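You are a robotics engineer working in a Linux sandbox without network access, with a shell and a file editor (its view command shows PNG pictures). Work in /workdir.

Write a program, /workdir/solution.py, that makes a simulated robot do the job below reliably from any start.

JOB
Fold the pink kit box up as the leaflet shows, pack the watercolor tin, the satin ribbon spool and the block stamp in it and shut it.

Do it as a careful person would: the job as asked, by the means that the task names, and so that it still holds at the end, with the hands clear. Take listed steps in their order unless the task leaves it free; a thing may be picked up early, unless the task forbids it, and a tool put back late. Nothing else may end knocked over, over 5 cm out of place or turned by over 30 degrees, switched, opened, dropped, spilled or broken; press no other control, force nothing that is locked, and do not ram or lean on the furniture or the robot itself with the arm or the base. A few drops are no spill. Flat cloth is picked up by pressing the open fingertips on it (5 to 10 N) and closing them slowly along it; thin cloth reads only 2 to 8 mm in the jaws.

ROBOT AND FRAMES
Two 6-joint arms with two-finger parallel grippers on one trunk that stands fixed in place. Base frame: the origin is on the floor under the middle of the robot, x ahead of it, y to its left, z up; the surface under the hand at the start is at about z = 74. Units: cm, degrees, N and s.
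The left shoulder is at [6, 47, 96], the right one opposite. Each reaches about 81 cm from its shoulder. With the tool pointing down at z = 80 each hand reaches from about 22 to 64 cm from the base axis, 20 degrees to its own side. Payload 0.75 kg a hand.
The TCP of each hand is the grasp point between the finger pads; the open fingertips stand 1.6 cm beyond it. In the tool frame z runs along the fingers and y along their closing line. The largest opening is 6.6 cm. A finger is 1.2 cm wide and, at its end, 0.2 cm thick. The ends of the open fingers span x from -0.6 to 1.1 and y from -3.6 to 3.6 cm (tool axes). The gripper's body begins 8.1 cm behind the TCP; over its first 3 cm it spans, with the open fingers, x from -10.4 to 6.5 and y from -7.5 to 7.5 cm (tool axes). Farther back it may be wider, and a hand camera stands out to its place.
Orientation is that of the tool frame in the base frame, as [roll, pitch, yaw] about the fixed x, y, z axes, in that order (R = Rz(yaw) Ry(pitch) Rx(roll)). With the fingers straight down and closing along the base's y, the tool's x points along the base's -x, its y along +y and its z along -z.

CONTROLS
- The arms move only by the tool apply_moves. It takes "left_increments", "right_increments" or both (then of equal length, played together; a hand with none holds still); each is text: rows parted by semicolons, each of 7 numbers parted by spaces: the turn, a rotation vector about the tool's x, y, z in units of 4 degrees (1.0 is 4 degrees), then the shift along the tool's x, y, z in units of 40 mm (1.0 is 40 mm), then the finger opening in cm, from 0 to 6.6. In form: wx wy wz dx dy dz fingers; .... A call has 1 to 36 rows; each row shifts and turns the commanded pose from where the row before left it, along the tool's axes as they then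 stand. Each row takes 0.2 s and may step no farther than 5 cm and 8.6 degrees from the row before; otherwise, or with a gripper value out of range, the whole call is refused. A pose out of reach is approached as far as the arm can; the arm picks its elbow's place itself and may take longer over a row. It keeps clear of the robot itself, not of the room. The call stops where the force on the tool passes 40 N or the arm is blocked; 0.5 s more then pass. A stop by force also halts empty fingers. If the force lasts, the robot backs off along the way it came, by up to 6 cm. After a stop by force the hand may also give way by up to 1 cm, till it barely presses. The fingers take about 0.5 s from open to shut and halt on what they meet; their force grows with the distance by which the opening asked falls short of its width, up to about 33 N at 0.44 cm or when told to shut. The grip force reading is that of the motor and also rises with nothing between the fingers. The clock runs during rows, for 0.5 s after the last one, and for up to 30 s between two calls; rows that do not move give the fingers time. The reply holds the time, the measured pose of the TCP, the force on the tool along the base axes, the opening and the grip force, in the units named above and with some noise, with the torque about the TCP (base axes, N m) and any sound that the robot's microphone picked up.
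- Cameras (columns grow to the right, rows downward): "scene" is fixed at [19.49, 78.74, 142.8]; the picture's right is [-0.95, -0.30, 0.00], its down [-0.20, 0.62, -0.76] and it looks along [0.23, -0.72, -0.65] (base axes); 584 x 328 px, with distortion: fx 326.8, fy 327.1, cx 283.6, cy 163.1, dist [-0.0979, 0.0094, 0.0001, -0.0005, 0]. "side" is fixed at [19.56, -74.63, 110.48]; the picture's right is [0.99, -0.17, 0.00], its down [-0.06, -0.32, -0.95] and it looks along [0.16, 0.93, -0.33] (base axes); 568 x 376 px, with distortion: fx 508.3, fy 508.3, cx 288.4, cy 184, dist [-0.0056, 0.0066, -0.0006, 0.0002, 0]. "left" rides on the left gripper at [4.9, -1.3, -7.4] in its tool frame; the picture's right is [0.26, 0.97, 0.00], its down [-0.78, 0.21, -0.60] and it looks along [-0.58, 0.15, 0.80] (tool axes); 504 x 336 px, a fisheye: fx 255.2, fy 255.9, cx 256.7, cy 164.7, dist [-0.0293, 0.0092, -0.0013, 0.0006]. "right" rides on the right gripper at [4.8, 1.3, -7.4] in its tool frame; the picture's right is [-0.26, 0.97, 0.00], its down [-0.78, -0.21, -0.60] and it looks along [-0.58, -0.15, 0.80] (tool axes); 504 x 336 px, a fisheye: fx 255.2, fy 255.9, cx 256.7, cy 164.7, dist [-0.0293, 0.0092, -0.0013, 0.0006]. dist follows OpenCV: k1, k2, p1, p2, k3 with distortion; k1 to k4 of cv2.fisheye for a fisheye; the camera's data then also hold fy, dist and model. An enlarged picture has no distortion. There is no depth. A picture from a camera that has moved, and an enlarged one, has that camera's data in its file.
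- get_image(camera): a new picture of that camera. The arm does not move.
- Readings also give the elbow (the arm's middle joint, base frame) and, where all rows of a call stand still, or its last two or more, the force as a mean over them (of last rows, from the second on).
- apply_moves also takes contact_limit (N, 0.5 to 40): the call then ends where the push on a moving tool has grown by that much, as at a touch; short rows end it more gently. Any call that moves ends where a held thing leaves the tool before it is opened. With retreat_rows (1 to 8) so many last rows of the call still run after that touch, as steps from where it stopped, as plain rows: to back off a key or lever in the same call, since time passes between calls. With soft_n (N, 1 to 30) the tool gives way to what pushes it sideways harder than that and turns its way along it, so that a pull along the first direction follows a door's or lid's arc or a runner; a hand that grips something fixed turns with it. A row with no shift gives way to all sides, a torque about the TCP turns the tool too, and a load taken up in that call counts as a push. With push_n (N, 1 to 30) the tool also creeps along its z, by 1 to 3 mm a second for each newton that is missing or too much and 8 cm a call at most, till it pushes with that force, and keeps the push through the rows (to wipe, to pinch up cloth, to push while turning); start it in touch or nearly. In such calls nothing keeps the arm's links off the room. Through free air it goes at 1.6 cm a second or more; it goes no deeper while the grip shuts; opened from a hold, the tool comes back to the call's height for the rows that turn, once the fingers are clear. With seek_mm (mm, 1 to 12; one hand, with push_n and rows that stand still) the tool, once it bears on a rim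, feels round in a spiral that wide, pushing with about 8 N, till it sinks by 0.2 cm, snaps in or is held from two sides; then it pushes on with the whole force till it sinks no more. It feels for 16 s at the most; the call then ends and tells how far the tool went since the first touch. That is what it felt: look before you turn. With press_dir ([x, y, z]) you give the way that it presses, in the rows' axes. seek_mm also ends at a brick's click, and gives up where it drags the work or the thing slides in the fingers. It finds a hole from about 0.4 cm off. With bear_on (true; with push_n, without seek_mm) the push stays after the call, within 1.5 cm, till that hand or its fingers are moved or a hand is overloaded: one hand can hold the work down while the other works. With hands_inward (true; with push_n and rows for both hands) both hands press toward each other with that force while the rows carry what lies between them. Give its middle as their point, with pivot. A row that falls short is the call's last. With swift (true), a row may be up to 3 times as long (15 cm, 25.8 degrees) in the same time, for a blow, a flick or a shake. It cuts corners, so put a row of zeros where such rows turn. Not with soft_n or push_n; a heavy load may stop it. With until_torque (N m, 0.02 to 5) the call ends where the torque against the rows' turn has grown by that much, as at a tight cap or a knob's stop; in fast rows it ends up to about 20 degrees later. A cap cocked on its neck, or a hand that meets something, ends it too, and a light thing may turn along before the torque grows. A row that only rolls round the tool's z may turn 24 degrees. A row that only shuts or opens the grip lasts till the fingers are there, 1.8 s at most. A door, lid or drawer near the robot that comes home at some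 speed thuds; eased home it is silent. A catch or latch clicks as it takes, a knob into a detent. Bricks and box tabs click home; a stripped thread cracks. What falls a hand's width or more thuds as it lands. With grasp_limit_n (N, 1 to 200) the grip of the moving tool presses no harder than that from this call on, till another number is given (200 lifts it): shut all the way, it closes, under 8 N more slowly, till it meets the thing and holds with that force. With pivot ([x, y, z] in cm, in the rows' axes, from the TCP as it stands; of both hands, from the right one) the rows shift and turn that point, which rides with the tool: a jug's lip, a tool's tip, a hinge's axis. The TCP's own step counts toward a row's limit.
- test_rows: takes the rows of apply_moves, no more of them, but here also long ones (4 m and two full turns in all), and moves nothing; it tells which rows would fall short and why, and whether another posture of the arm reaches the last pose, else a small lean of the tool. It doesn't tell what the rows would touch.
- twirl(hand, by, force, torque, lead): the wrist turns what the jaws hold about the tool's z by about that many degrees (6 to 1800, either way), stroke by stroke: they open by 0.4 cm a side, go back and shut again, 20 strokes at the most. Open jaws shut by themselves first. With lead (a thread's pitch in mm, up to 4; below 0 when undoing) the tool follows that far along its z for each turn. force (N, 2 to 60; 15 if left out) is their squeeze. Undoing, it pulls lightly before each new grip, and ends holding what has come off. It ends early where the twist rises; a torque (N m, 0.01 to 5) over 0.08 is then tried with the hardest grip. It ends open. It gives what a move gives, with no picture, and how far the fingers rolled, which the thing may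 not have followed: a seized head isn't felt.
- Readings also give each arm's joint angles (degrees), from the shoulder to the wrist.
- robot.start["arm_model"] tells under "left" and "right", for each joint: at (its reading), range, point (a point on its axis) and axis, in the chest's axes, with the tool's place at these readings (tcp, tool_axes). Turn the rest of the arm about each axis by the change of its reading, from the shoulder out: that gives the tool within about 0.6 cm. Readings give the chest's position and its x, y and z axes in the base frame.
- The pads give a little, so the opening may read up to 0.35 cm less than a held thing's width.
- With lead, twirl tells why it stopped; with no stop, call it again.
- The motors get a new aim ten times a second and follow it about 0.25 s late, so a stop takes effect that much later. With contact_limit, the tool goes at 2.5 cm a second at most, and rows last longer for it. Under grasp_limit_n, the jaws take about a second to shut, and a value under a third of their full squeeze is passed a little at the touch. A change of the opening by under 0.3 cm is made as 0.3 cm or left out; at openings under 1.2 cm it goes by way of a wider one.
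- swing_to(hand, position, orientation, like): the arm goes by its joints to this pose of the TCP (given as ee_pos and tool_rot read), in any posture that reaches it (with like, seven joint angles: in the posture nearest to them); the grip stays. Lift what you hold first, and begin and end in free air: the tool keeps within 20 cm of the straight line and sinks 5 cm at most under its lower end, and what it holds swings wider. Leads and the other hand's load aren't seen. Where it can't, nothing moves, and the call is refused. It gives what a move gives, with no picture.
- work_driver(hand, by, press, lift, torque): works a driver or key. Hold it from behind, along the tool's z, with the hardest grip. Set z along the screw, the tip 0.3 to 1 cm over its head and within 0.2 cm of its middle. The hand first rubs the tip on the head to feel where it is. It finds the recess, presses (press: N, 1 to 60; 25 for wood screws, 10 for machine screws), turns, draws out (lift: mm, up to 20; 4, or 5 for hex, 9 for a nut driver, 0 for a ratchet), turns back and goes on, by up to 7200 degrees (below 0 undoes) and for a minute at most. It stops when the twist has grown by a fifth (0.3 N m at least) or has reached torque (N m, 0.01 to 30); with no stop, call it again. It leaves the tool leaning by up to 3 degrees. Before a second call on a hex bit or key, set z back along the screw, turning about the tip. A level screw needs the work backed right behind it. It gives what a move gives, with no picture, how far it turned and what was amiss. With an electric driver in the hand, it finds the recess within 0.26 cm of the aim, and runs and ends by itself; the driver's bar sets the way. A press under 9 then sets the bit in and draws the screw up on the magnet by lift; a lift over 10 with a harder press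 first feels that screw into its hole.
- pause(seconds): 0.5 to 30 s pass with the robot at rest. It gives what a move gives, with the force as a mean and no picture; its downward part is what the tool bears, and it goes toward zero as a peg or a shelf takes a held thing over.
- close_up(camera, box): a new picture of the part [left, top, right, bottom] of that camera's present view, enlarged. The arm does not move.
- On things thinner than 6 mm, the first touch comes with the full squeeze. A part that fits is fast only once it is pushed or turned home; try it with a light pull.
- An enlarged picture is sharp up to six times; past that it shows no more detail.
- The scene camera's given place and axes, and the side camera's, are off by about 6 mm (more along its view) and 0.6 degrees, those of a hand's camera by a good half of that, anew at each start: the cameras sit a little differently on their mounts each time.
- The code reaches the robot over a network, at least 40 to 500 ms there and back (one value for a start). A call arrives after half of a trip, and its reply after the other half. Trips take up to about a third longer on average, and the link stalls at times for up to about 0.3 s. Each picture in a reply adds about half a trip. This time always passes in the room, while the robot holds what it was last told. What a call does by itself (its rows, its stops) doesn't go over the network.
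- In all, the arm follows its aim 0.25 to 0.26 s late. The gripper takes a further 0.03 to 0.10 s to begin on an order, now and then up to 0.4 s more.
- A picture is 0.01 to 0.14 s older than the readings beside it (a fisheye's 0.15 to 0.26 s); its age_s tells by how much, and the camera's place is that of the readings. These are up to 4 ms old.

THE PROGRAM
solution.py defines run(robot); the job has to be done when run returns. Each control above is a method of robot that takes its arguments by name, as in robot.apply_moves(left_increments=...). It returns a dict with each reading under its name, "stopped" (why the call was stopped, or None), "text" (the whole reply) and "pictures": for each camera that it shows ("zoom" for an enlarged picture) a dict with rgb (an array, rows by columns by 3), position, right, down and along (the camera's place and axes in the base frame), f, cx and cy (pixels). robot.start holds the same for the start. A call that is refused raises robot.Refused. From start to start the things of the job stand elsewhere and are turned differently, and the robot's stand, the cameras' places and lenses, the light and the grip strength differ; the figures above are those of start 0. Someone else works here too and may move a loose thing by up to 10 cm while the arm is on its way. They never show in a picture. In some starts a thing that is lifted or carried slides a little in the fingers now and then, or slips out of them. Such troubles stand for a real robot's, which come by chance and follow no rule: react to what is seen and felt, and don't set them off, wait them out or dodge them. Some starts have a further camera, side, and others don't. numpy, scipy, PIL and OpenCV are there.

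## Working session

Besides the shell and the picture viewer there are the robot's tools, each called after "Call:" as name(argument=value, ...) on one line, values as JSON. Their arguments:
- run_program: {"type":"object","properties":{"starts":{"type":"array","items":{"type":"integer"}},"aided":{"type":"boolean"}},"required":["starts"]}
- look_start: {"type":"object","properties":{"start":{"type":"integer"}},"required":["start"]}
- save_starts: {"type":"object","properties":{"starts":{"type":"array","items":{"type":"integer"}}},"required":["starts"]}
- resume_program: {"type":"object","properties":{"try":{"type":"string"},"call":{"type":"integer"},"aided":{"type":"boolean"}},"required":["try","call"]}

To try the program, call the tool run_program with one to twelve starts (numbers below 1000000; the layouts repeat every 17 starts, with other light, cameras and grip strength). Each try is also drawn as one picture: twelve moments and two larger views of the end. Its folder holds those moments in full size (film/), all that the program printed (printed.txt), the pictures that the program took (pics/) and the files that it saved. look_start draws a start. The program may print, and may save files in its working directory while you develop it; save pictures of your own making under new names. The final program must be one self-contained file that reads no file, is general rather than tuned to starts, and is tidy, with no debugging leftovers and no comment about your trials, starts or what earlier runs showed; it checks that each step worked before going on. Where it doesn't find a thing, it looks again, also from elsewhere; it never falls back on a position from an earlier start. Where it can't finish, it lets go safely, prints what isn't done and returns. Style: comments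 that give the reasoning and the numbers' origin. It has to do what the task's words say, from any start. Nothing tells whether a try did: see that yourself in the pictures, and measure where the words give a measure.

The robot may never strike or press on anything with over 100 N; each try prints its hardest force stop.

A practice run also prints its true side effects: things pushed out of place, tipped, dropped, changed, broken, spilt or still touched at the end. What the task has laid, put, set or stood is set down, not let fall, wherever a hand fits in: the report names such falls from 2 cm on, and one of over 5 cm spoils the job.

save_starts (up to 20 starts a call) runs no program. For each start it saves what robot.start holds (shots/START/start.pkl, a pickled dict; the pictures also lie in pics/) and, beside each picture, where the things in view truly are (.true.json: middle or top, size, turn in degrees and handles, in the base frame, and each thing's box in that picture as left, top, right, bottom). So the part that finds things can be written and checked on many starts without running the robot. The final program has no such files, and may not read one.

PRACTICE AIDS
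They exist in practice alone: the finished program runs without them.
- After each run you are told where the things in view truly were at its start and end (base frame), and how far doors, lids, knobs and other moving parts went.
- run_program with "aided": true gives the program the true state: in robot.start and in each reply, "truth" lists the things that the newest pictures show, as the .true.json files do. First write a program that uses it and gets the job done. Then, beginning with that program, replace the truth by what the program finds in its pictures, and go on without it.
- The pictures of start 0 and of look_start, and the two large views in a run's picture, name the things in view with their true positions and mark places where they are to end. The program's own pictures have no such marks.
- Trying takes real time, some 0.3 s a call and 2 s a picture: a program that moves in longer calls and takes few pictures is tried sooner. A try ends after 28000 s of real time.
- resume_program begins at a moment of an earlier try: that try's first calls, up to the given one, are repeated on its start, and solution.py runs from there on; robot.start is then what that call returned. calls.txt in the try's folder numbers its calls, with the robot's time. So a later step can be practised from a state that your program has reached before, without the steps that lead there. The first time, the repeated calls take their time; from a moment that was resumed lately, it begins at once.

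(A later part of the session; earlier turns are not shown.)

```bash
cd /workdir; cat src/f_fold.py
```

```text
# ---------------------------------------------------------------- folding

REACH = {"side": 6.23, "wing": 5.43, "inner": 5.98}       # from hinge to free edge
FORK = 6.0
SHOULDER_WAY = {"left": Y, "right": -Y}


def kind(name):
    return name.rstrip("LR")


def set_after(fold):
    """The angle that a crease keeps after it has been held at this one for some seconds."""
    return 0.585 * fold


class Folder(Watcher):
    def __init__(self, robot):
        super().__init__(robot)
        self.tries = Counter()      # how often each fold has been tried

    def at(self, point, z, y, finger=0.0):
        """hand(), with the point and the directions in the box frame."""
        return self.track.box @ hand(vec(*point), z, y, finger)

    def along(self, direction):
        return self.track.box[:3, :3] @ direction

    def hinge_of(self, name, shift):
        """A point on a hinge whose parent lies flat, and the way out from it (box frame)."""
        p = PANELS[name]
        return p.hinge + shift * np.abs(p.axis), np.cross(Z, p.axis)

    def come_to(self, *aims):
        """Hands come to their poses, (arm, pose, opening) each, and see that the box is still there."""
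        before = self.track.box
        self.play(*[Path(arm).over(pose, 10, gap=gap).wait(1) for arm, pose, gap in aims])
        self.see(*[aim[0] for aim in aims])
        if gap_between(before, self.track.box)[0] > 1.5:
            raise Trouble("the box has been moved")

    def hold(self, arm, spot, lean, force=15.0):
        """Shut fingertips press the board on the table."""
        def pose(up=0.0):
            return self.at((*spot, HALF + up), leaning(lean, SHOULDER_WAY[arm.side]), -self.closing(arm))
        self.come_to((arm, pose(3), 0))
        self.play(Path(arm).to(pose(0.3), 4).wait(1))
        self.play(Path(arm).to(pose(), 1.5).to(pose(), push=-force * Z, rows=3).wait(1), free=False)

    def closing(self, arm):
        """The closing line across the box that has the hand's camera look toward its middle."""
        return X if arm.side == "left" else -X

    def insist(self, arm, pose, way, tries=5):
        """The soft arm falls short against a load: aim on by as much as is missing along way."""
        for _ in range(tries):
            missing = np.dot(apply(pose, TIP) - apply(arm.true(), TIP), way)
            self.note("insist", None, missing)
            if missing < 0.1:
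                break
            p = Path(arm)
            p.pose = shifted(p.pose, min(missing, 0.6) * way)
            self.play(p.wait(2), free=False)

    def let_go(self, arm, height=10.0):
        p = Path(arm).to(arm.wish, rows=2)
        self.play(p.by(max(TABLE_Z + height - apply(p.pose, TIP)[2], 0) * Z))

    def pressing(self, arm, start, end):
        """The easiest pose in which shut fingertips press at start and can go on to end; or None."""
        way, _ = arm.way_to(start)
        poses = [hand(start, leaning(lean, -way), np.cross(Z, way)) for lean in (10, 20, 30, 40, 45, 50)]
        costs = [arm.strain(T) + arm.strain(shifted(T, end - start)) for T in poses]
        return poses[np.argmin(costs)] if min(costs) < np.inf else None

    def slide(self, goal, spots):
        """Fingertips press on the blank, each hand's at its spot, and draw it over the table to goal."""
        start = self.track.box
        poses = {arm: self.pressing(arm, apply(start, spot), apply(goal, spot)) for arm, spot in spots.items()}

        def pose(arm, s, up=0.0):
            return shifted(poses[arm], apply(blend(start, goal, s), spots[arm]) - apply(start, spots[arm]) + up * Z)
        self.come_to(*[(arm, pose(arm, 0, 3), 0) for arm in spots])
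        self.play(*[Path(arm).to(pose(arm, 0, 0.3), 4).wait(1) for arm in spots])
        paths = [Path(arm).to(pose(arm, 0), 1.5).to(pose(arm, 0), push=-7 * Z, rows=3) for arm in spots]
        cm, deg = gap_between(start, goal)
        for s in np.linspace(0, 1, int(cm + 0.4 * deg) + 3):
            for p in paths:
                way = unit(pose(p.arm, s + 0.01)[:3, 3] - pose(p.arm, s)[:3, 3])
                p.to(pose(p.arm, s), 100, push=3 * way - 7 * Z)
        self.play(*[p.wait(2).to(p.pose, rows=2).by(10 * Z).grip(OPEN, 3) for p in paths])
        self.track.place_box(goal, 1, 3)

    def pinch_up(self, arm, name, shift, lean, y, roll):
        """Lifts a flat panel. The outer fingertip slides over the table till it pushes the free edge,
        which leaves the inner one just behind the crease. That presses down, the fingers take the
        panel by its width, and the hand rolls about the crease. The grip is light, since a pad that is
        squeezed in by as much as the board is thick jumps over the edge; so the hand also draws
        inward, which keeps the outer pad on the edge."""
        hinge, out = self.hinge_of(name, shift)
        s, length, axis = np.sign(np.dot(y, out)), REACH[kind(name)], PANELS[name].axis
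        span = min(length + 0.37, OPEN)
        outer, inner, inward = TIP + s * span / 2 * Y, TIP - s * span / 2 * Y, -self.along(out)

        def at_edge(clear, up=0.0, tilt=5.0):
            edge = hinge + (length + clear) * out + (up - HALF) * Z
            return self.track.box @ turn_about(edge, axis, -tilt) @ hand(edge, lean, y, s * span / 2)

        def tip():      # how far the outer one is from the edge, and above the table
            off = apply(arm.true(), outer) - apply(at_edge(0), outer)
            self.note("tip", None, -np.dot(off, inward), off[2])
            return -np.dot(off, inward), off[2]

        def rolled(angle, gap=span - 0.1):
            return turn_about(apply(flat, inner), self.along(axis), angle) @ flat @ frame(p=-s * (span - gap) / 2 * Y)
        self.come_to((arm, at_edge(1.2, 2.5), span))
        for low in (0.05, 0.2, 0.35):
            # A joint that turns back shifts the tip by more than the board is thick, so the approach is shallow.
            self.play(Path(arm).to(at_edge(1.6, 0.8), 5).to(at_edge(1.1, 0.5), 2).wait(1))
            self.play(Path(arm).to(at_edge(0.6, 0.3), 2).wait(1))
            p = Path(arm).to(at_edge(0.3, 0.05 - low), 2)
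            for clear in (-0.5, -0.9, -1.3, -1.7):      # a tip that rubs on the table stays behind
                self.play(p.to(at_edge(clear, -low), 2, push=(1 - clear) * inward - Z, at=outer).wait(1), free=False)
                p = Path(arm)
                if tip()[0] < -0.25:
                    break
            if tip()[1] < 0.2:
                break
            self.play(Path(arm).to(at_edge(clear, 1)))
            self.see(arm)
        # Both tips bear at 2.3 degrees: the board's thickness over the span. Near the shoulder the
        # joints' friction adds so much to the force that is read, that a harder press would be stopped.
        flat = at_edge(tip()[0] - 0.2, tilt=2.3)
        press = 2 * inward - np.interp(arm.way_to(flat[:3, 3])[1], (45, 58), (12, 16)) * Z
        p = Path(arm).to(flat, push=2 * inward - 2 * Z, at=outer, rows=3).to(flat, push=press, at=inner, rows=4)
        self.play(p.wait(1), free=False)
        p = Path(arm).grip(length - 0.8).to(rolled(0), push=press + 1.5 * inward, at=inner, rows=3).wait(3)
        limit, first_step = ((9, 1), (7, 5), (7, 1), (5, 5))[self.tries[name] % 4]      # N, degrees a row
        for angle in np.r_[first_step:10:first_step, np.linspace(10, roll, int(roll / 5) - 1)]:
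            p.to(rolled(angle), push=press + 1.5 * inward, at=inner)
        self.play(p.wait(12), free=False, grasp_limit_n=limit)
        self.note("pinch", name, arm.opening)
        p = Path(arm).grip(OPEN).to(rolled(roll, OPEN), rows=3).wait(1)
        self.play(p.by(3 * Z).to(shifted(rolled(0, OPEN), 7 * Z)), grasp_limit_n=200)
        self.track.expect_fold(name, 18, 3)

    def fold_over(self, arm, name, shift, lean, y, fold, hold=35):
        """The outer finger takes a raised panel by its edge and carries it round to the angle fold.

        A wing is so far from the holding hand that a level push would turn the box. There the pad
        is tilted over the edge and bears down on it, so that the lid's friction on the table holds.
        """
        hinge, out = self.hinge_of(name, shift)
        s, length, wing = np.sign(np.dot(y, out)), REACH[kind(name)], kind(name) == "wing"
        start, rest = self.track.angles[name], set_after(fold)

        def along_panel(angle):
            return rot(PANELS[name].axis, angle) @ out

        def pose(angle, tilted, clear=0.0):
            tilt, gap = (np.interp(angle, (60, 85, 125, 160), (25, 45, 45, 8)), 3) if tilted else (0, OPEN)
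            bite = np.interp(angle, (60, 125, 160), (0.9, 1.1, 1.4)) if tilted else 1.4
            tip = length * along_panel(angle) + HALF * along_panel(angle - 90) - bite * along_panel(max(angle, 90 + tilt))
            tip[2] = max(tip[2], -0.05)
            pose = self.at(hinge + tip + clear * out, rot(PANELS[name].axis, tilt) @ lean, y, s * gap / 2)
            return dict(pose=pose, gap=gap, at=TIP + s * gap / 2 * Y)
        first = pose(start, wing, 0.9)
        p = Path(arm).over(first["pose"], 9, gap=first["gap"])
        for angle in np.linspace(start, fold, int((fold - start) / 7) + 2):
            push = -4 * out if angle < 55 and not wing else np.interp(angle, (120, 155), (1.5, 5)) * along_panel(angle + 90)
            push -= np.interp(angle, (65, 85, 125, 150), (0, 6, 5, 0)) * wing * along_panel(angle)
            p.to(**pose(angle, wing), speed=5, push=self.along(push))
        self.play(p, free=False)
        self.insist(arm, p.pose, self.along(along_panel(fold + 90)))
        self.play(Path(arm).wait(hold), free=False)
        self.note("over", name)
        p = Path(arm).to(**pose(fold, False), rows=4 * wing)
        for angle in np.linspace(fold, rest - 14, 8):
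            p.to(**pose(angle, False), speed=8)
        self.play(p.by(4 * Z))
        self.track.expect_fold(name, rest, 4)
        if not wing:        # its ears have met the flat walls on the way, which bent them back
            for end in ("front", "back"):
                self.track.expect_fold(end + "ear" + name[-1], -42, 5)

    def fold_ear(self, arm, name, fold=153.0):
        """The outer finger sweeps the ear round, low and with its upright pad, so that the side wall
        does not tip in. Then it goes outside that wall and backs it while the inner one creases the ear."""
        s, e = (1 if name.endswith("R") else -1), (1 if name.startswith("back") else -1)
        y, lean, height, radius = self.closing(arm), leaning(42 if e > 0 else 33, e * Y), 1.6, 4.3
        tilt = np.tan(np.radians(90 - self.track.angles["side" + name[-1]]))

        def pose(angle, gap, finger, out=0.0):
            c, n = cis(angle)
            out += SIDE_U - radius * n + HALF * c - 0.2 * (finger * c < 0) * finger
            return self.at((s * out, e * (EAR_V + radius * c + HALF * n + 0.42), height), lean, y, finger * s * y[0] * gap / 2)

        def backed(angle, slack=0.0):
            gap = 2 * HALF + radius * cis(angle)[1] + slack
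            return dict(pose=pose(angle, gap, -1), gap=gap)
        start = min(self.track.angles[name], 0) - 12
        wide = 6 * max(tilt, 0) - 2.2 * cis(start)[1]       # the leaning finger must pass the ear's end too
        p = Path(arm).over(pose(start, 3 + wide, 1, wide), 9, gap=3 + wide)
        for angle in np.linspace(start, 98, 14):
            p.to(pose(angle, 3, 1), 5, push=self.along(vec(-s * cis(angle)[0], -e * cis(angle)[1], 0)), gap=3)
        p.to(pose(98, 0.6, 1), gap=0.6, rows=3).wait(2).to(pose(84, 0.6, -1), 3).to(**backed(84, 1.0), rows=6).wait(1)
        arc = [(95, 0.4), (105, 0.1), (115, 0), (125, 0), (135, 0), (145, 0), (fold, 0)]
        for angle, slack in arc:
            p.to(**backed(angle, slack), speed=4, rows=2)
        self.play(p.wait(20), free=False)
        self.note("ear", name, arm.opening)
        p = Path(arm)       # a side wall that is pushed out stays out, so the hand keeps leaning on it
        for angle, slack in [(a, 0) for a, _ in arc[-2::-1]] + [(85, 0), (72, 1.2)]:
            p.to(**backed(angle, slack), speed=8, push=self.along(-0.7 * s * X * (angle > 90)))
        self.play(p.by(6.5 * Z))
        self.track.expect_fold(name, set_after(fold), 4)

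    def raise_front(self, arm, top=72.0):
        """The lower finger hooks under the inner wall's edge and stands the whole front up."""
        lean, bent = leaning(35, -Y), self.track.angles["inner"]

        def pose(front):
            frames = panel_frames(dict(self.track.angles, front=front, rim=0.3 * front, inner=bent + 0.3 * front))
            tip = apply(frames["inner"], (0, -19.0, -HALF))
            edge = apply(frames["inner"], (0, -20.6, -HALF))
            tip[2] = max(min(tip[2], edge[2] - 2.2), -0.05) if front < 35 else tip[2]
            tip[1] = min(tip[1], edge[1] + 0.7 * (edge[2] - tip[2])) if front < 35 else tip[1]
            return self.at(tip, lean, Y, -OPEN / 2)
        p = Path(arm).over(shifted(pose(0), self.along(-2.5 * Y)), 9, gap=OPEN)
        self.play(p.through([pose(f) for f in np.linspace(0, top, 15)], 7).wait(20), free=False)
        self.note("raised", "front")
        self.play(Path(arm).through([pose(f) for f in np.linspace(top, 36, 6)], 8).by(self.along(-5.5 * lean)))
        for name, angle, sd in (("front", 42, 4), ("rim", 2, 1), ("inner", bent + 2, 2)):
            self.track.expect_fold(name, angle, sd)

    def on(self, name, point, z, x, finger=0.0, **angles):
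        """tool() in the frame of a panel, at these fold angles."""
        return self.track.box @ panel_frames(dict(self.track.angles, **angles))[name] @ tool(vec(*point), z, np.cross(z, x), finger)

    def on_inner(self, front, rim, inner, r, clear=0.05):
        """The point of the inner wall's outer face that is r from its crease, at these fold angles."""
        T = panel_frames(dict(self.track.angles, front=front, rim=rim, inner=inner))["inner"]
        return apply(T, (0, -WALL_V - HEIGHT - ROLL - r, -HALF - clear))

    def break_rim(self, arm):
        """The shut fingertips stand the front up and fold the narrow rim over the ears.

        The inner wall's crease is broken already, and the softer for it: under a point it would take
        the whole fold. So the fingers' straight end edge lies across it and holds it at its own angle.
        """
        def pose(front, rim, inner, lean, clear=0.0):
            end = self.on_inner(front, rim, max(inner, a["inner"]), 0.7, clear)
            return self.track.box @ tool(end - 0.48 * vec(0, *cis(lean)), leaning(lean, -Y), self.closing(arm))
        a = self.track.angles
        first = pose(a["front"], 2, 0, 58, 0.8)
        self.play(Path(arm).by(self.along(-2 * Y)).to(shifted(first, self.along(-3 * Y)), gap=0).to(first, 4).wait(1))
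        self.settle(arm)
        p = Path(arm)
        for front in np.linspace(a["front"], 90, 6):
            p.to(pose(front, 3, 0, 58), 4, push=self.along(1.5 * Y))
        for rim, inner, lean, forward, down in ((10, 30, 50, 5, 3), (15, 40, 35, 8, 7), (30, 38, 22, 7, 9),
                                                (50, 30, 10, 4, 11), (70, 20, 0, 2, 12)):
            p.to(pose(90, rim, inner, lean), 2, push=self.along(vec(0, forward, -down)), rows=3).wait(1)
        self.play(p, free=False)
        self.note("punched", "tabs")
        self.insist(arm, p.pose, -Z, tries=2)
        self.play(Path(arm).wait(10), free=False)
        self.note("punched", "tabs")
        p = Path(arm).to(pose(90, 40, 20, 30), rows=5).through([pose(f, 35, 20, 50) for f in np.linspace(90, 45, 5)], 6)
        self.play(p.to(pose(45, 35, 20, 52, 1.5)))
        for name, angle in (("front", 51), ("rim", 36), ("inner", max(a["inner"], 24))):
            self.track.expect_fold(name, angle, 4)

    def roll_in(self, arm):
        """The far fingertip stands the front up again and rolls the inner wall down over the ears.

        Of two creases in a row, the one that bears more moment takes the whole fold. So the finger
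        first pushes just past the rim, which folds that, and only then farther out on the inner wall.
        """
        def pose(front, rim, inner, r, lean, gap=3, clear=0.05):
            return self.at(self.on_inner(front, max(rim, a["rim"]), max(inner, a["inner"]), r, clear), leaning(lean, -Y), Y, gap / 2)
        a = self.track.angles
        first = pose(a["front"], 0, 0, 1.0, 52, clear=1.2)
        p = Path(arm).by(self.along(-2 * Y)).grip(3).to(shifted(first, self.along(-3 * Y))).to(first, 4)
        for front in np.linspace(a["front"], 90, 6):
            p.to(pose(front, 0, a["inner"] + 4, 1.0, 52), 4, push=self.along(1.5 * Y))
        # Lean and opening keep the near fingertip 2 to 4 mm off the front wall, where it would stick.
        for rim, inner, r, lean, gap, forward, down in (
                (55, 32, 1.0, 47, 3, 2, 6), (70, 32, 0.9, 42, 2.6, 0, 8), (85, 33, 0.9, 41, 2.6, -1, 7),
                (92, 35, 1.2, 35, 2.6, -2, 6.5), (92, 40, 2.2, 18, 3.1, -2, 4.5), (90, 50, 3.2, 8, 3.3, -1, 2),
                (90, 58, 4.5, 0, 3.5, -1, 1)):
            p.to(pose(90, rim, inner, r, lean, gap), 2, push=self.along(vec(0, forward, -down)), gap=gap, rows=3).wait(1)
        self.play(p.to(self.astride(2.9, 1.2), 2, gap=2.9, rows=3), free=False)
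        self.note("rolled", "tabs")

    def astride(self, gap, height):
        """The upright hand over the front wall, with the near fingertip on its outer face."""
        return self.at((0, -WALL_V - HALF - 0.05, height), -Z, Y, -gap / 2)

    def work_tabs(self, arm):
        """The tabs meet the floor 2 cm short of their slots and must ride up to get on, so the fingers
        rise as they shut. The slots leave only 1.4 mm of play: the fingers draw the wall down both
        while they squeeze and while they ease."""
        squeezes = [0.8, 0.9]
        for _ in range(5):
            self.play(Path(arm).to(self.astride(1.0, 1.9), 2, gap=squeezes[0], rows=8).wait(2), free=False)
            self.note("squeezed", "tabs")
            p = Path(arm)
            if arm.opening < 1.0:       # the wall has come upright
                squeezes.pop(0)
                p.to(self.astride(1.0, 1.5), 2, push=-12 * Z, rows=4).wait(2).grip(1.2, 3)
            self.play(p.to(p.pose, gap=2.0, rows=2).to(self.astride(1.6, 0.9), 3, rows=2), free=False)
            self.note("eased", "tabs")
            if not squeezes or "click" in self.heard:
                return

    def press_rim(self, arm):
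        pose = self.at((0, -7.0, HEIGHT + 0.25), leaning(15, -Y), Y)
        p = Path(arm).to(self.astride(1.2, 1.2), 3, gap=2.6, rows=2).by(7 * Z)
        self.play(p.to(shifted(pose, 1.5 * Z), gap=0, rows=4).to(shifted(pose, 0.4 * Z), 3).wait(2))
        self.settle(arm)
        self.play(Path(arm).to(shifted(pose, -0.2 * Z), 2, push=-14 * Z, rows=6).wait(3).to(pose, rows=2).by(2 * Z))
        self.note("pressed", "tabs")

    def hold_front(self, arm):
        """The hand takes the double wall and bears down on it."""
        self.come_to((arm, self.at((0, -7.3, 8.5), -Z, Y), 3))
        pose = self.at((0, -7.3, 3.0), -Z, Y)
        self.play(Path(arm).to(shifted(pose, 4.5 * Z), 5).to(pose, 5).wait(1))
        self.settle(arm)
        self.play(Path(arm).grip(0.5, 4).to(pose, push=-8 * Z, rows=3).wait(1), free=False)

    def carry(self, holder, goal):
        """The holding hand slides the box over the table."""
        move = goal @ inv(self.track.box)
        p = Path(holder).to(holder.wish, rows=2).to(move @ holder.wish, 6, 15).wait(2)
        self.play(p.to(p.pose, push=-8 * Z, rows=3).wait(1), free=False)
        self.track.place_box(goal, 1, 3)

    def on_lid(self, back, lid, r, lean, clear=0.0):
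        """The shut fingertips on the lid's outer face, r from its hinge."""
        F = panel_frames(dict(self.track.angles, back=back, lid=lid))["lid"]
        T = tool(apply(F, (0, WALL_V + HEIGHT + r, -HALF - clear)), leaning(lean, Y), X)
        return self.track.box @ shifted(T, -0.48 * abs(T[:3, 0] @ F[:3, 2]) * F[:3, 2])

    def raise_back(self, arm, holder, r, top=86.0):
        """The holding hand tips the box onto its front edge, which lifts the lid off the table;
        the other one goes under its far end, r from the hinge, and stands back wall and lid up."""
        def pose(back, out=0.0):
            return self.on_lid(back, 0.1 * back, r + out, np.interp(back, (10, 50), (50, 62)))
        level = holder.wish
        edge = apply(self.track.box, (0, -WALL_V - HALF, -HALF))
        self.play(Path(arm).over(pose(7, 8), 12, gap=0))
        self.play(Path(holder).to(turn_about(edge, self.along(X), 12) @ level, rows=6), free=False)
        self.play(Path(arm).to(pose(7), 8).to(pose(14), 8), free=False)
        self.note("hooked", "back")
        self.play(Path(holder).to(level, rows=6).to(level, push=-8 * Z, rows=2), free=False)
        self.play(Path(arm).through([pose(f) for f in np.linspace(14, top, 16)], 10).wait(35), free=False)
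        self.note("raised", "back")
        self.play(Path(arm).through([pose(f) for f in np.linspace(top, 25, 10)], 10).to(pose(25, 6)))
        self.track.expect_fold("back", 36, 5)

    def fork(self, back, lid, r, clear=0.0, behind=0.0):
        """The upper fingertip on the lid, r from its hinge, and the lower one behind the back wall."""
        F = panel_frames(dict(self.track.angles, back=back, lid=lid))["lid"]
        tip = apply(F, (0, WALL_V + HEIGHT + r, -HALF - clear))
        lean = min(np.degrees(np.arccos(np.clip((WALL_V + HALF + behind - tip[1]) / FORK, 0, 1))), 62)
        return self.at(tip, leaning(lean, Y), Y, -FORK / 2)

    def shut_lid(self, arm, helper):
        """One hand brings the lid over and backs the box; the other steadies it by the rim and then
        tucks the flap in, whose edge swings 1 cm wide of the front wall unless bent past 101 degrees."""
        def front(v, height):
            return self.at((0, v, height), leaning(57, -Y), Y)

        def on_flap(lid, flap, r, clear=0.0):
            F = panel_frames(dict(self.track.angles, back=90, lid=lid, flap=flap))["flap"]
            return front(*apply(F, (0, WALL_V + HEIGHT + LID_LEN + r, -HALF - clear))[1:])

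        def closing(lid, behind=0.0):
            return self.fork(90, lid, np.interp(lid, (58, 90), (5.3, 5.7)), -0.15, behind)
        back, bent = self.track.angles["back"], self.track.angles["flap"]
        rim = front(-7.1, HEIGHT + 0.3)
        self.play(Path(arm).over(self.fork(back - 8, 0, 21), 21, gap=FORK).to(self.fork(back - 8, 0, 12.8), 8),
                  Path(helper).over(shifted(rim, Z), 10, gap=0).wait(1))
        self.play(Path(helper).to(rim, 2).to(rim, push=-7 * Z, rows=3), free=False)
        p = Path(arm).through([self.fork(a, 0, np.interp(a, (62, 90), (12.8, 5.3))) for a in np.linspace(back, 90, 14)], 8)
        self.play(p.through([closing(a, 0.3) for a in np.linspace(0, 60, 13)], 4).wait(15), free=False)
        self.note("lid", "lid")
        p = Path(helper).to(rim, rows=2).to(front(-12.5, 8)).to(front(-12.5, 16)).to(on_flap(56, bent, 3.6, 1.5))
        self.play(p, Path(arm).wait(6).to(closing(60), rows=3), free=False)
        self.note("ready", "lid")
        self.play(Path(helper).through([on_flap(59, a, 3.6) for a in np.linspace(bent, 112, 9)], 4), free=False)
        self.note("tuck", "lid")
        p, q = Path(arm), Path(helper)
        for a in np.linspace(60, 78, 10):
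            p.to(closing(a), 100, 100, rows=2)
            q.to(on_flap(a - 1, 112, np.interp(a, (71, 78), (3.6, 2.1))), 100, 100, rows=2)
        self.play(p, q, free=False)
        self.note("tuck", "lid")
        self.play(Path(helper).to(front(-11, 10), 6).to(front(-18, 16)))
        self.note("tuck", "lid")
        self.play(Path(arm).through([closing(a) for a in np.linspace(78, 90, 6)], 3).wait(5), free=False)
        self.note("home", "lid")
        self.press_lid(helper)
        self.play(Path(arm).by(self.along(vec(0, 0.5, 1)), 1).by(8 * Z))

    def press_lid(self, arm):
        """Shut fingertips push the lid down just behind its flap till it is flush; friction holds it."""
        pose = self.at((0, -5.3, HEIGHT + HALF + 0.1), leaning(30, -Y), Y)
        self.play(Path(arm).over(shifted(pose, 3.5 * Z), 13, gap=0).wait(1))
        self.settle(arm)
        self.play(Path(arm).to(shifted(pose, Z), 2).to(pose, 1).wait(2), free=False)
        self.insist(arm, pose, -Z)
        self.play(Path(arm).wait(35), free=False)
        self.note("pressed", "lid", apply(arm.true(), TIP) - apply(pose, TIP))
        self.play(Path(arm).by(2 * Z, 2).by(6 * Z))

    def bend_wing(self, arm, name, fold=112.0):
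        """The fingers take a wing by its faces from the lid's far end and turn it about its crease."""
        s, (c, n) = (1 if name.endswith("R") else -1), cis(15)
        z = -vec(s * n, c, 0)

        def pose(angle, out=0.0):
            return self.on(name, vec(s * 11.8, 24.0, 0) - out * z, z, vec(s * c, -n, 0), **{name: angle})
        start, rest = self.track.angles[name] + 14, 0.53 * fold      # a flat grip is at the wrist's end
        up = 9 * self.on("lid", (0, 0, 0), Z, X)[:3, 2]
        p = Path(arm).by(up).to(shifted(pose(start, 5), up), gap=5).to(pose(start, 5)).to(pose(start), 6).wait(1)
        self.play(p.grip(0, 5).through([pose(a) for a in np.linspace(start, fold, 12)], 8).wait(10), free=False)
        self.note("bent", name, arm.opening)
        self.play(Path(arm).through([pose(a) for a in np.linspace(fold, rest, 6)], 8).grip(3, 3).to(pose(rest, 5), 8))
        self.track.expect_fold(name, rest, 5)

    def bend_flap(self, arm, fold=100.0):
        """The fingers shut on the flap and turn it about its crease while the lid goes down onto
        the table, which is to back it for the wings' hard creasing."""
        def pose(back, angle, out=0.0):
            return self.on("flap", (0, 31.6 + out, 0), -Y, -X, back=back, lid=0, flap=angle)
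        back = self.track.angles["back"]
        p = Path(arm)
        p.to(p.pose @ frame(p=-5 * Z)).to(pose(back, 0, 5), gap=OPEN).to(pose(back, 0), 6).wait(1).grip(0, 6)
        self.play(p.through([pose(max(back * (1 - a / 78), 0.3), a) for a in np.linspace(0, fold, 16)], 8).wait(30), free=False)
        self.note("bent", "flap", arm.opening)
        rest = set_after(fold)
        p = Path(arm).through([pose(0.3, a) for a in np.linspace(fold, rest, 6)], 8)
        self.play(p.grip(3, 3).to(pose(0.3, rest, out=7), 8))
        for name, angle in (("back", 2), ("lid", 0), ("flap", rest)):
            self.track.expect_fold(name, angle, 5)

    def note(self, *words):
        pass
```

```bash
cd /workdir; cat src/g_pack.py src/h_job.py
```

```text
# ---------------------------------------------------------------- packing

# Places on the box's floor (u, v), with the long sides along v.
# They leave room for the fingers' backs beside each thing, and for wings and flap along the walls.
PACKED = {SPOOL: (2.8, 3.5), STAMP: (3.0, -2.7), TIN: (-2.75, 0.2)}


def grips(name):
    """Ways to hold a thing: lean, the way it leans, width in the jaws, tool pose in the thing's frame."""
    length, width, _ = SIZE[name]
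    for turn in range(0, 360, {TIN: 180, SPOOL: 20, STAMP: 90}[name]):
        way, across = rot(Z, turn)[:, :2].T
        for lean in (0, 8, 20, 30, 40):
            for s in (-1, 1):
                end = 0.25 * Z - 0.7 * np.tan(np.radians(lean)) * way       # the pads' middle is on the thing's
                yield lean, turn, length if turn % 180 == 90 else width, hand(end, leaning(lean, way), s * across)


def in_the_way(name, pose, boxes, spare=0.0):
    """Whether a thing lies where the blank, or a finger beside it, passes at any of these poses."""
    u, v, _ = np.vstack([apply(inv(box), footprint(name, pose)) for box in boxes]).T
    u = np.abs(u) - spare
    return np.any((v < 36) & (v + spare > -np.select([u < 3.5, u < 10, u < 17.5], [25.5, 22.3, 16], -36)))


class Packer(Folder):
    def __init__(self, robot):
        super().__init__(robot)
        self.packed = set()

    def room(self, name, points):
        """How far these points stay from the other things."""
        return min([distance_to(n, T, points).min() for n, T in self.things.items() if n != name], default=9)

    def inside(self, name):
        u, v, _ = apply(inv(self.track.box), footprint(name, self.things[name])).T
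        return np.abs(u).max() < SIDE_U + 0.3 and np.abs(v).max() < WALL_V + 0.3

    def best_move(self, arm, name, goals, most_lean=40):
        """The easiest grip that can take a thing and set it on one of goals(turn), a list with the
        best first: (grip, width, goal), or None."""
        options = []
        for lean, turn, width, grip in grips(name):
            start = self.things[name] @ grip
            if lean <= most_lean and (most_lean > 8 or width == SIZE[name][1]):
                room = self.room(name, apply(start, [TIP + s * (width / 2 + 0.9) * Y for s in (-1, 1)]))
                cost = arm.strain(start) + lean / 15 + 3 * max(2 - room, 0) + width / 4
                if cost < np.inf and room > 0.9:
                    options.append((cost, turn, grip, width))
        moves = []
        for cost, turn, grip, width in sorted(options, key=lambda o: o[0])[:20]:
            for rank, goal in enumerate(goals(turn)[:25]):
                total = cost + arm.strain(goal @ grip) + rank / 10
                if total < np.inf:
                    moves.append((total, grip, width, goal))
                    break
        return min(moves, key=lambda m: m[0])[1:] if moves else None

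    def check_grip(self, arm, width):
        if abs(arm.opening - width + 0.1) > 0.45:
            raise Slipped("the fingers hold nothing of that width")

    def move_thing(self, arm, name, grip, width, goal):
        """Picks a thing up and sets it down at goal. It travels low, and rises only to pass a wall.
        Nothing is done if a last look from above finds it gone from its place. Tells whether the
        fingers still held it when it touched down."""
        before = self.things[name]
        above = shifted(before @ grip @ frame(p=2 * X), 7 * Z)
        self.play(Path(arm).over(above, 10, gap=OPEN).wait(1))
        if not self.spot(name, arm, before[:3, 3]) or gap_between(before, self.things[name])[0] > 1.5:
            return False
        start, end, placed = self.things[name] @ grip, goal @ grip, False
        self.play(Path(arm).to(shifted(start, 2.2 * Z), 8, gap=min(width + 1.8, OPEN)).wait(1))
        self.settle(arm)
        self.play(Path(arm).to(start, 4).wait(1), free=False)
        try:
            self.play(Path(arm).grip(0, 7), free=False, grasp_limit_n=18)
            self.check_grip(arm, width)
            p = Path(arm).by(2.4 * Z, 6)
            way = np.linspace(0, 1, 30)[:, None] * (start - end)[:3, 3]
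            if self.walled_in(goal[:3, 3]):
                for d in [d for d in way if self.box_distance(end[:3, 3] + d) > SIZE[name][0] / 2 + 2.5][:1]:
                    p.to(shifted(end, d * (1, 1, 0) + 2.4 * Z), 14, 45)
                self.play(p.wait(1), carrying=True)
                self.check_grip(arm, width)
                in_box = inv(self.track.box) @ goal
                self.see()
                goal = self.track.box @ in_box
                end = goal @ grip
                p = Path(arm).by(5.2 * Z, 14).to(shifted(end, 7.4 * Z), 16, 42).wait(1)
            self.play(p.to(shifted(end, 2.4 * Z), 14, 45).wait(1), carrying=True)
            self.play(Path(arm).to(shifted(end, 0.5 * Z), 5).to(shifted(end, -0.05 * Z), 2).wait(1), free=False, carrying=True)
            self.check_grip(arm, width)
            self.things[name], placed = goal, True
        except Slipped:
            self.things[name] = arm.true() @ inv(grip)
            self.things[name][2, 3] = TABLE_Z
        except Trouble as why:
            print("The %s is put back: %s" % (name, why))
            self.play(Path(arm).over(shifted(start, 0.5 * Z), 8).to(start, 2).wait(1), free=False)
        self.play(Path(arm).grip(width + 0.6, 4).by(9 * Z, 8), grasp_limit_n=200)
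        return placed

    def draw_near(self, arm, name):
        """Shut fingertips press on a thing's top and draw it toward the shoulder, by the freest way."""
        pose = self.things[name]
        top = pose[:3, 3] + SIZE[name][2] * Z
        way, far = arm.way_to(top)
        shifts = [rot(Z, a) @ -way * np.clip(far - 54, 4, 13) for a in (0, -15, 15, -30, 30, -45, 45)]

        def freedom(shift):
            swept = np.vstack([footprint(name, shifted(pose, s * shift)) for s in (0.3, 0.6, 1)])
            return min(self.room(name, swept), min(map(self.box_distance, swept)), 2.5)
        shift = max(shifts, key=freedom)
        start, end = (self.pressing(arm, point, point) for point in (top, top + shift))
        if start is None or end is None:
            raise Trouble("the %s is out of reach" % name)
        self.play(Path(arm).over(shifted(start, 2 * Z), 10, gap=0).wait(1))
        self.settle(arm, shifted(start, 0.5 * Z))
        p = Path(arm).to(start, 1.5).to(start, push=-5 * Z, rows=3)
        p.to(end, 5, push=2 * unit(shift) - 5 * Z).wait(1)
        self.play(p.to(p.pose, rows=2).by(8 * Z))
        self.things[name] = shifted(pose, shift)

    def free_places(self, name, xs, ys, fits):
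        """Poses on the table that fit, with finger room all round; the nearest to the grid's middle first."""
        places = []
        for pose in (flat_pose(x, y, TABLE_Z, yaw) for x in xs for y in ys for yaw in range(0, 360, 30)):
            points = footprint(name, pose)
            room = self.room(name, points)
            if room > 2.5 and fits(pose) and self.on_table(points + 0.6 * (points - pose[:3, 3])):
                places.append((np.hypot(pose[0, 3] - np.mean(xs), pose[1, 3] - ys[0]) - 2 * min(room, 4.5), pose))
        return [pose for _, pose in sorted(places, key=lambda place: place[0])]

    def clear_way(self, boxes):
        """Things in the blank's way are set aside on the right, from where they are packed later.
        Those that only the left hand can take, it first sets down between the hands."""
        def far(pose):
            return self.right.way_to(pose[:3, 3])[1]

        def misplaced(name):
            return in_the_way(name, self.things[name], boxes) or far(self.things[name]) > 71
        for _ in range(12):
            name = min(filter(misplaced, SIZE), key=lambda n: far(self.things[n]), default=None)
            if name is None:
                return
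            self.locate(name)
            if not misplaced(name):
                continue
            aside = self.free_places(name, range(32, 60, 3), range(-24, -42, -2),
                                     lambda T: 33 < far(T) < 55 and not in_the_way(name, T, boxes, 1.5))
            between = self.free_places(name, range(35, 45, 3), range(2, -12, -2), lambda T: far(T) < 56)
            for arm, other, places in ((self.right, self.left, aside), (self.left, self.right, between)):
                def facing(turn):       # the places at which this grip leans toward the shoulder
                    return [T for T in places if np.dot(rot(Z, yaw_of(T) + turn)[:, 0], arm.way_to(T[:3, 3])[0]) < -0.9]
                move = self.best_move(arm, name, facing)
                if move:
                    self.rest(other)
                    self.move_thing(arm, name, *move)
                    self.locate(name)
                    break
            else:
                self.draw_near(self.nearer(self.things[name][:3, 3]), name)
        raise Trouble("no room can be made for folding")

    def pack(self, name):
        def places(turn):
            return [self.track.box @ flat_pose(*PACKED[name], HALF, -90 - turn)]
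        for _ in range(8):
            self.locate(name)
            if self.inside(name):
                return
            move = self.best_move(self.right, name, places, most_lean=8)
            if not move:
                self.draw_near(self.right, name)
            elif self.move_thing(self.right, name, *move):
                # Walls and shade may hide it now, so the touch counts unless it is seen elsewhere.
                foot = self.things[name][:3, 3]
                self.look_at(self.right, foot)
                self.spot(name, self.right, foot)
                if self.inside(name):
                    self.packed.add(name)
                    return
        raise Trouble("the %s does not get into the box" % name)


# ---------------------------------------------------------------- the job

# Where the box lies for each part of the work: the narrow strip that both hands reach.
FOR_FOLDING = flat_pose(40, 5, TABLE_Z + HALF, 0)
FOR_PACKING = flat_pose(39.5, -3.5, TABLE_Z + HALF, 0)


class Job(Packer):
    def angle(self, name):
        return self.track.angles[name]

    def look_round(self):
        """Finds the blank, learns from it how the hands and cameras truly sit, and finds the things."""
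        for side, arm in self.arms.items():
            mount = seat_camera(arm, self.first[side])
            if mount is not None:
                arm.mount = mount
        found = self.find_box(list(self.first.values()))
        if found.share() < 0.5:
            self.rest(self.left, self.right)
            found = self.find_box([self.picture(name) for name in self.first])
        if found.share() < 0.5:
            raise Trouble("the box is not to be found")
        self.adopt(found)
        self.rest(self.left, self.right)
        self.see(self.left, self.right)
        for arm, v in ((self.left, 4), (self.right, -10)):
            for height, swing in ((16, -50), (9, 0), (12, 50)):
                if self.look_at(arm, apply(self.track.box, (0, v, 0)), height, swing):
                    self.see(arm)
            self.rest(arm)
        self.survey(list(SIZE))

    def calibrate(self):
        """Looks at the blank from postures like those of the work: position, fingers, closing line."""
        left = (((-4, 16, 16), (0, 0, -1), (0, 1, 0)), ((2, 14, 10), (0.3, -0.3, -1), (-1, 0.5, 0)),
                ((-6, 22, 12), (-0.3, 0.1, -1), (0, 1, 0)), ((-2, 14, 10), (0.1, -0.4, -1), (1, 0.1, 0)))
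        right = (((-6, -14, 16), (0, 0.2, -1), (0, 1, 0)), ((-4, -14, 10), (0, 0.3, -1), (1, 0.5, 0)),
                 ((0, -12, 12), (0.3, 0.5, -1), (0, 1, 0)), ((-2, -12, 10), (0.1, 0.4, -1), (-1, 0.1, 0)))
        for pair in zip(left, right):
            self.play(*[Path(arm).to(self.at(p, vec(*z), vec(*y))).wait(1)
                        for arm, (p, z, y) in zip((self.left, self.right), pair)])
            self.see(self.left, self.right)

    def lay_out(self, off=0.0, within=1.0):
        """Draws the blank to its place, or that much farther off. It takes two fingertips far apart to turn it."""
        place = shifted(FOR_FOLDING, off * X)
        for _ in range(6):
            start, goal = self.track.box, place
            cm, deg = gap_between(start, place)
            v = -3 if self.angle("front") > 5 else -12 if self.angle("inner") > 5 else -17.5     # on what is still flat
            spots = {self.left: vec(0, 21, HALF), self.right: vec(0, v, HALF)}
            if any(self.pressing(arm, apply(start, spot), apply(goal, spot)) is None for arm, spot in spots.items()):
                spots, goal = {self.left: vec(0, 5, HALF)}, shifted(start, 0.6 * (goal - start)[:3, 3])
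            self.clear_way([blend(start, goal, s) for s in np.linspace(0, 1, 7)] + [FOR_FOLDING])
            if cm < within and deg < 3.5 * within:
                return
            self.rest(*[arm for arm in self.arms.values() if arm not in spots or abs(arm.wish[1, 3]) < 15])
            self.slide(goal, spots)
            self.see(*spots)
        raise Trouble("the blank does not slide to its place")

    def bend(self, arm, name, least, move, *arguments):
        """Makes a move, and once more if need be, till its fold is seen to stay at the least angle."""
        for _ in range(2):
            before = self.angle(name)
            if before < least:
                self.tries[name] += 1
                move(arm, name, *arguments)
                self.see(arm, **{name: (min(before, 0) - 7, least + 15)})
        if self.angle(name) < least:
            raise Trouble("the fold %s does not stay" % name)

    def make_ready(self):
        self.lay_out(-1)
        self.rest(self.left, self.right)
        self.calibrate()

    def break_creases(self):
        """The far side is at the end of the left hand's reach, and the near one close to the arms' platform."""
        def pinch(arm, name, off, *how):
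            self.lay_out(off, within=1 if arm is self.left else 2.5)
            self.make_room(self.right if arm is self.left else self.left)
            self.pinch_up(arm, name, *how)
        self.bend(self.left, "sideR", 12, pinch, -1, 6, leaning(12, Y), X, 40)
        self.bend(self.left, "sideL", 12, pinch, 0.5, 4, leaning(8, Y), X, 40)
        self.bend(self.right, "inner", 12, pinch, 0.5, -1.8, leaning(18, -X), Y, 46)     # the rim takes 10 degrees

    def sides(self):
        self.lay_out()
        self.make_room(self.left)
        self.hold(self.right, (0, -5.5), 27)
        for name in ("sideR", "sideL"):
            self.bend(self.left, name, 84, self.fold_over, 4, leaning(22, Y), X, 157)
        self.make_room(self.left)
        self.let_go(self.right)

    def make_room(self, arm):
        s = 1 if arm is self.left else -1
        self.play(Path(arm).over(self.at((-2, s * 18, 14), leaning(20, s * Y), self.closing(arm)), 14))

    def front_ears(self):
        self.lay_out()
        self.make_room(self.right)
        self.hold(self.left, (0, 5), 33)
        for name in ("frontearR", "frontearL"):
            self.bend(self.right, name, 80, self.fold_ear)

    def judge_roll(self):
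        """The rolled wall is pink before pink, which leaves its three folds vague. But only a few
        states can come about: upright, sprung back after the whole roll or a part, or not rolled."""
        self.make_room(self.right)
        views, fits = self.see(self.right, front=(30, 90)), []
        for state in ((90, 72, 107), (51, 48, 66), (51, 38, 25), (43, 2, 18)):
            guess = self.track.copy()
            for name, angle in zip(("front", "rim", "inner"), state):
                guess.expect_fold(name, angle, 3)
            fits.append(guess.fitted(views))
        self.adopt(max(fits, key=Tracker.score))

    def front_wall(self):
        if not self.left.touching:
            self.lay_out(within=3)
            self.make_room(self.right)
            self.hold(self.left, (0, 5), 33)
        for name in ("sideL", "sideR", "frontearL", "frontearR", "inner"):      # the wall will hide the ears
            del self.tries[name]
        self.bend(self.right, "front", 33, lambda arm, _: self.raise_front(arm))
        for _ in range(4):
            if self.tries["roll"]:
                self.judge_roll()
            if self.angle("front") < 80:
                self.heard = ""
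                if self.angle("rim") < 20:
                    self.break_rim(self.right)
                self.roll_in(self.right)
            else:
                self.play(Path(self.right).over(self.astride(1.2, 7.5), 9, gap=3.4).to(self.astride(1.2, 1.2), 6), free=False)
            self.tries["roll"] += 1
            self.work_tabs(self.right)
            self.press_rim(self.right)
            if "click" in self.heard:
                break
        else:
            raise Trouble("the tabs do not click home")
        for name in HINGES:
            if name.startswith(("side", "front", "rim", "inner")):
                self.track.expect_fold(name, {"rim": 84, "inner": 95.5}.get(name, 90), LOCKED)
                del self.tries[name]
        self.let_go(self.left)

    def take_box(self, goal):
        if not self.right.touching:
            self.rest(self.left)
            self.hold_front(self.right)
        for _ in range(3):
            cm, deg = gap_between(self.track.box, goal)
            if cm < 0.8 and deg < 3:
                break
            self.carry(self.right, goal)
            self.see(self.left)

    def back_ears(self):
        self.take_box(FOR_FOLDING)
        for name in ("backearR", "backearL"):
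            self.bend(self.left, name, 78, self.fold_ear)

    def lift_lid(self):
        self.bend(self.left, "back", 24, lambda arm, _: self.raise_back(arm, self.right, 17.8 if self.angle("flap") < 15 else 11.5))

    def bend_lid_parts(self):
        self.take_box(FOR_FOLDING)
        self.lift_lid()
        for name in ("wingL", "wingR"):
            self.bend(self.left, name, 30, self.bend_wing)
        self.bend(self.left, "flap", 40, lambda arm, _: self.bend_flap(arm))

    def crease_wings(self):
        self.take_box(FOR_FOLDING)
        self.play(Path(self.right).to(self.right.wish, push=-20 * Z, rows=3), free=False)
        for name in ("wingR", "wingL"):
            self.bend(self.left, name, 88, self.fold_over, 2.1, leaning(0, Y), X, 160)

    def open_for_packing(self):
        if self.angle("back") < 24:
            self.take_box(FOR_FOLDING)
            self.lift_lid()
            self.play(Path(self.left).by(10 * Z))
        self.take_box(FOR_PACKING)
        self.play(Path(self.right).to(self.right.wish, rows=2).grip(3, 3).by(7 * Z))
        self.see(self.left, self.right)

    def fill(self):
        for name in PACKED:
            if name not in self.packed:
                self.pack(name)

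    def shut(self):
        def ajar():
            return 180 - self.angle("back") - self.angle("lid")
        self.see(self.left, self.right)
        self.tries["lid"] += 1
        if ajar() < 15:
            self.press_lid(self.right)
        else:
            cm, deg = gap_between(self.track.box, FOR_PACKING)
            if cm > 2.5 or deg > 8:
                self.open_for_packing()
            self.shut_lid(self.left, self.right)
        self.rest(self.left, self.right)
        for name in ("back", "lid", "flap", "wingL", "wingR"):
            self.track.expect_fold(name, 90, 2)
        self.see(self.left, self.right, lid=(30, 90))
        if ajar() > 3:
            raise Trouble("the lid does not stay shut")

    def steps(self):
        return [("find the box and the things", self.look_round), ("lay the blank out", self.make_ready),
                ("break the creases", self.break_creases),
                ("fold the sides up", self.sides), ("fold the front ears in", self.front_ears),
                ("roll the front wall in", self.front_wall), ("fold the back ears in", self.back_ears),
                ("bend the wings and the flap", self.bend_lid_parts), ("crease the wings", self.crease_wings),
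                ("raise the back wall", self.open_for_packing), ("pack the things", self.fill),
                ("shut the lid", self.shut)]

    def attempt(self, step):
        """After a mishap the hands clear away, the box is measured anew, and the step goes on
        from what is seen to be done."""
        for tries in range(4):
            if (not tries or self.went_well(self.take_stock)) and self.went_well(step):
                return True
            self.withdraw()
        return False

    def take_stock(self):
        """Any fold that has been begun, or that of a move cut short, may be other than expected."""
        if self.things:
            self.see(self.left, self.right, **{name: (-49, 105) for name in HINGES if name in self.tries})


def run(robot):
    job = Job(robot)
    steps = job.steps()
    while steps and job.attempt(steps[0][1]):
        steps.pop(0)
    print("Not done: " + "; ".join(what for what, _ in steps) if steps else "The box is packed and shut.")
```

Call:
save_starts(starts=[100,101,102,103,1000,1001,1002,1003,50000,50001,50002,50003,777777,777778,777779,777780,999990,999991,999992,999993])

```text
shots/100: start.pkl, pics/000_scene.true.json, pics/000_right.true.json, pics/000_left.true.json, pics/000_side.true.json
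shots/101: start.pkl, pics/000_scene.true.json, pics/000_right.true.json, pics/000_left.true.json, pics/000_side.true.json
shots/102: start.pkl, pics/000_scene.true.json, pics/000_right.true.json, pics/000_left.true.json, pics/000_side.true.json
shots/103: start.pkl, pics/000_scene.true.json, pics/000_right.true.json, pics/000_left.true.json, pics/000_side.true.json
shots/1000: start.pkl, pics/000_scene.true.json, pics/000_right.true.json, pics/000_left.true.json, pics/000_side.true.json
shots/1001: start.pkl, pics/000_scene.true.json, pics/000_right.true.json, pics/000_left.true.json, pics/000_side.true.json
shots/1002: start.pkl, pics/000_scene.true.json, pics/000_right.true.json, pics/000_left.true.json, pics/000_side.true.json
shots/1003: start.pkl, pics/000_scene.true.json, pics/000_right.true.json, pics/000_left.true.json, pics/000_side.true.json
shots/50000: start.pkl, pics/000_scene.true.json, pics/000_right.true.json, pics/000_left.true.json, pics/000_side.true.json
shots/50001: start.pkl, pics/000_scene.true.json, pics/000_right.true.json, pics/000_left.true.json, pics/000_side.true.json
shots/50002: start.pkl, pics/000_scene.true.json, pics/000_right.true.json, pics/000_left.true.json, pics/000_side.true.json
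shots/50003: start.pkl, pics/000_scene.true.json, pics/000_right.true.json, pics/000_left.true.json, pics/000_side.true.json
shots/777777: start.pkl, pics/000_scene.true.json, pics/000_right.true.json, pics/000_left.true.json, pics/000_side.true.json
shots/777778: start.pkl, pics/000_scene.true.json, pics/000_right.true.json, pics/000_left.true.json, pics/000_side.true.json
shots/777779: start.pkl, pics/000_scene.true.json, pics/000_right.true.json, pics/000_left.true.json, pics/000_side.true.json
shots/777780: start.pkl, pics/000_scene.true.json, pics/000_right.true.json, pics/000_left.true.json, pics/000_side.true.json
shots/999990: start.pkl, pics/000_scene.true.json, pics/000_right.true.json, pics/000_left.true.json, pics/000_side.true.json
shots/999991: start.pkl, pics/000_scene.true.json, pics/000_right.true.json, pics/000_left.true.json, pics/000_side.true.json
shots/999992: start.pkl, pics/000_scene.true.json, pics/000_right.true.json, pics/000_left.true.json, pics/000_side.true.json
shots/999993: start.pkl, pics/000_scene.true.json, pics/000_right.true.json, pics/000_left.true.json, pics/000_side.true.json
```

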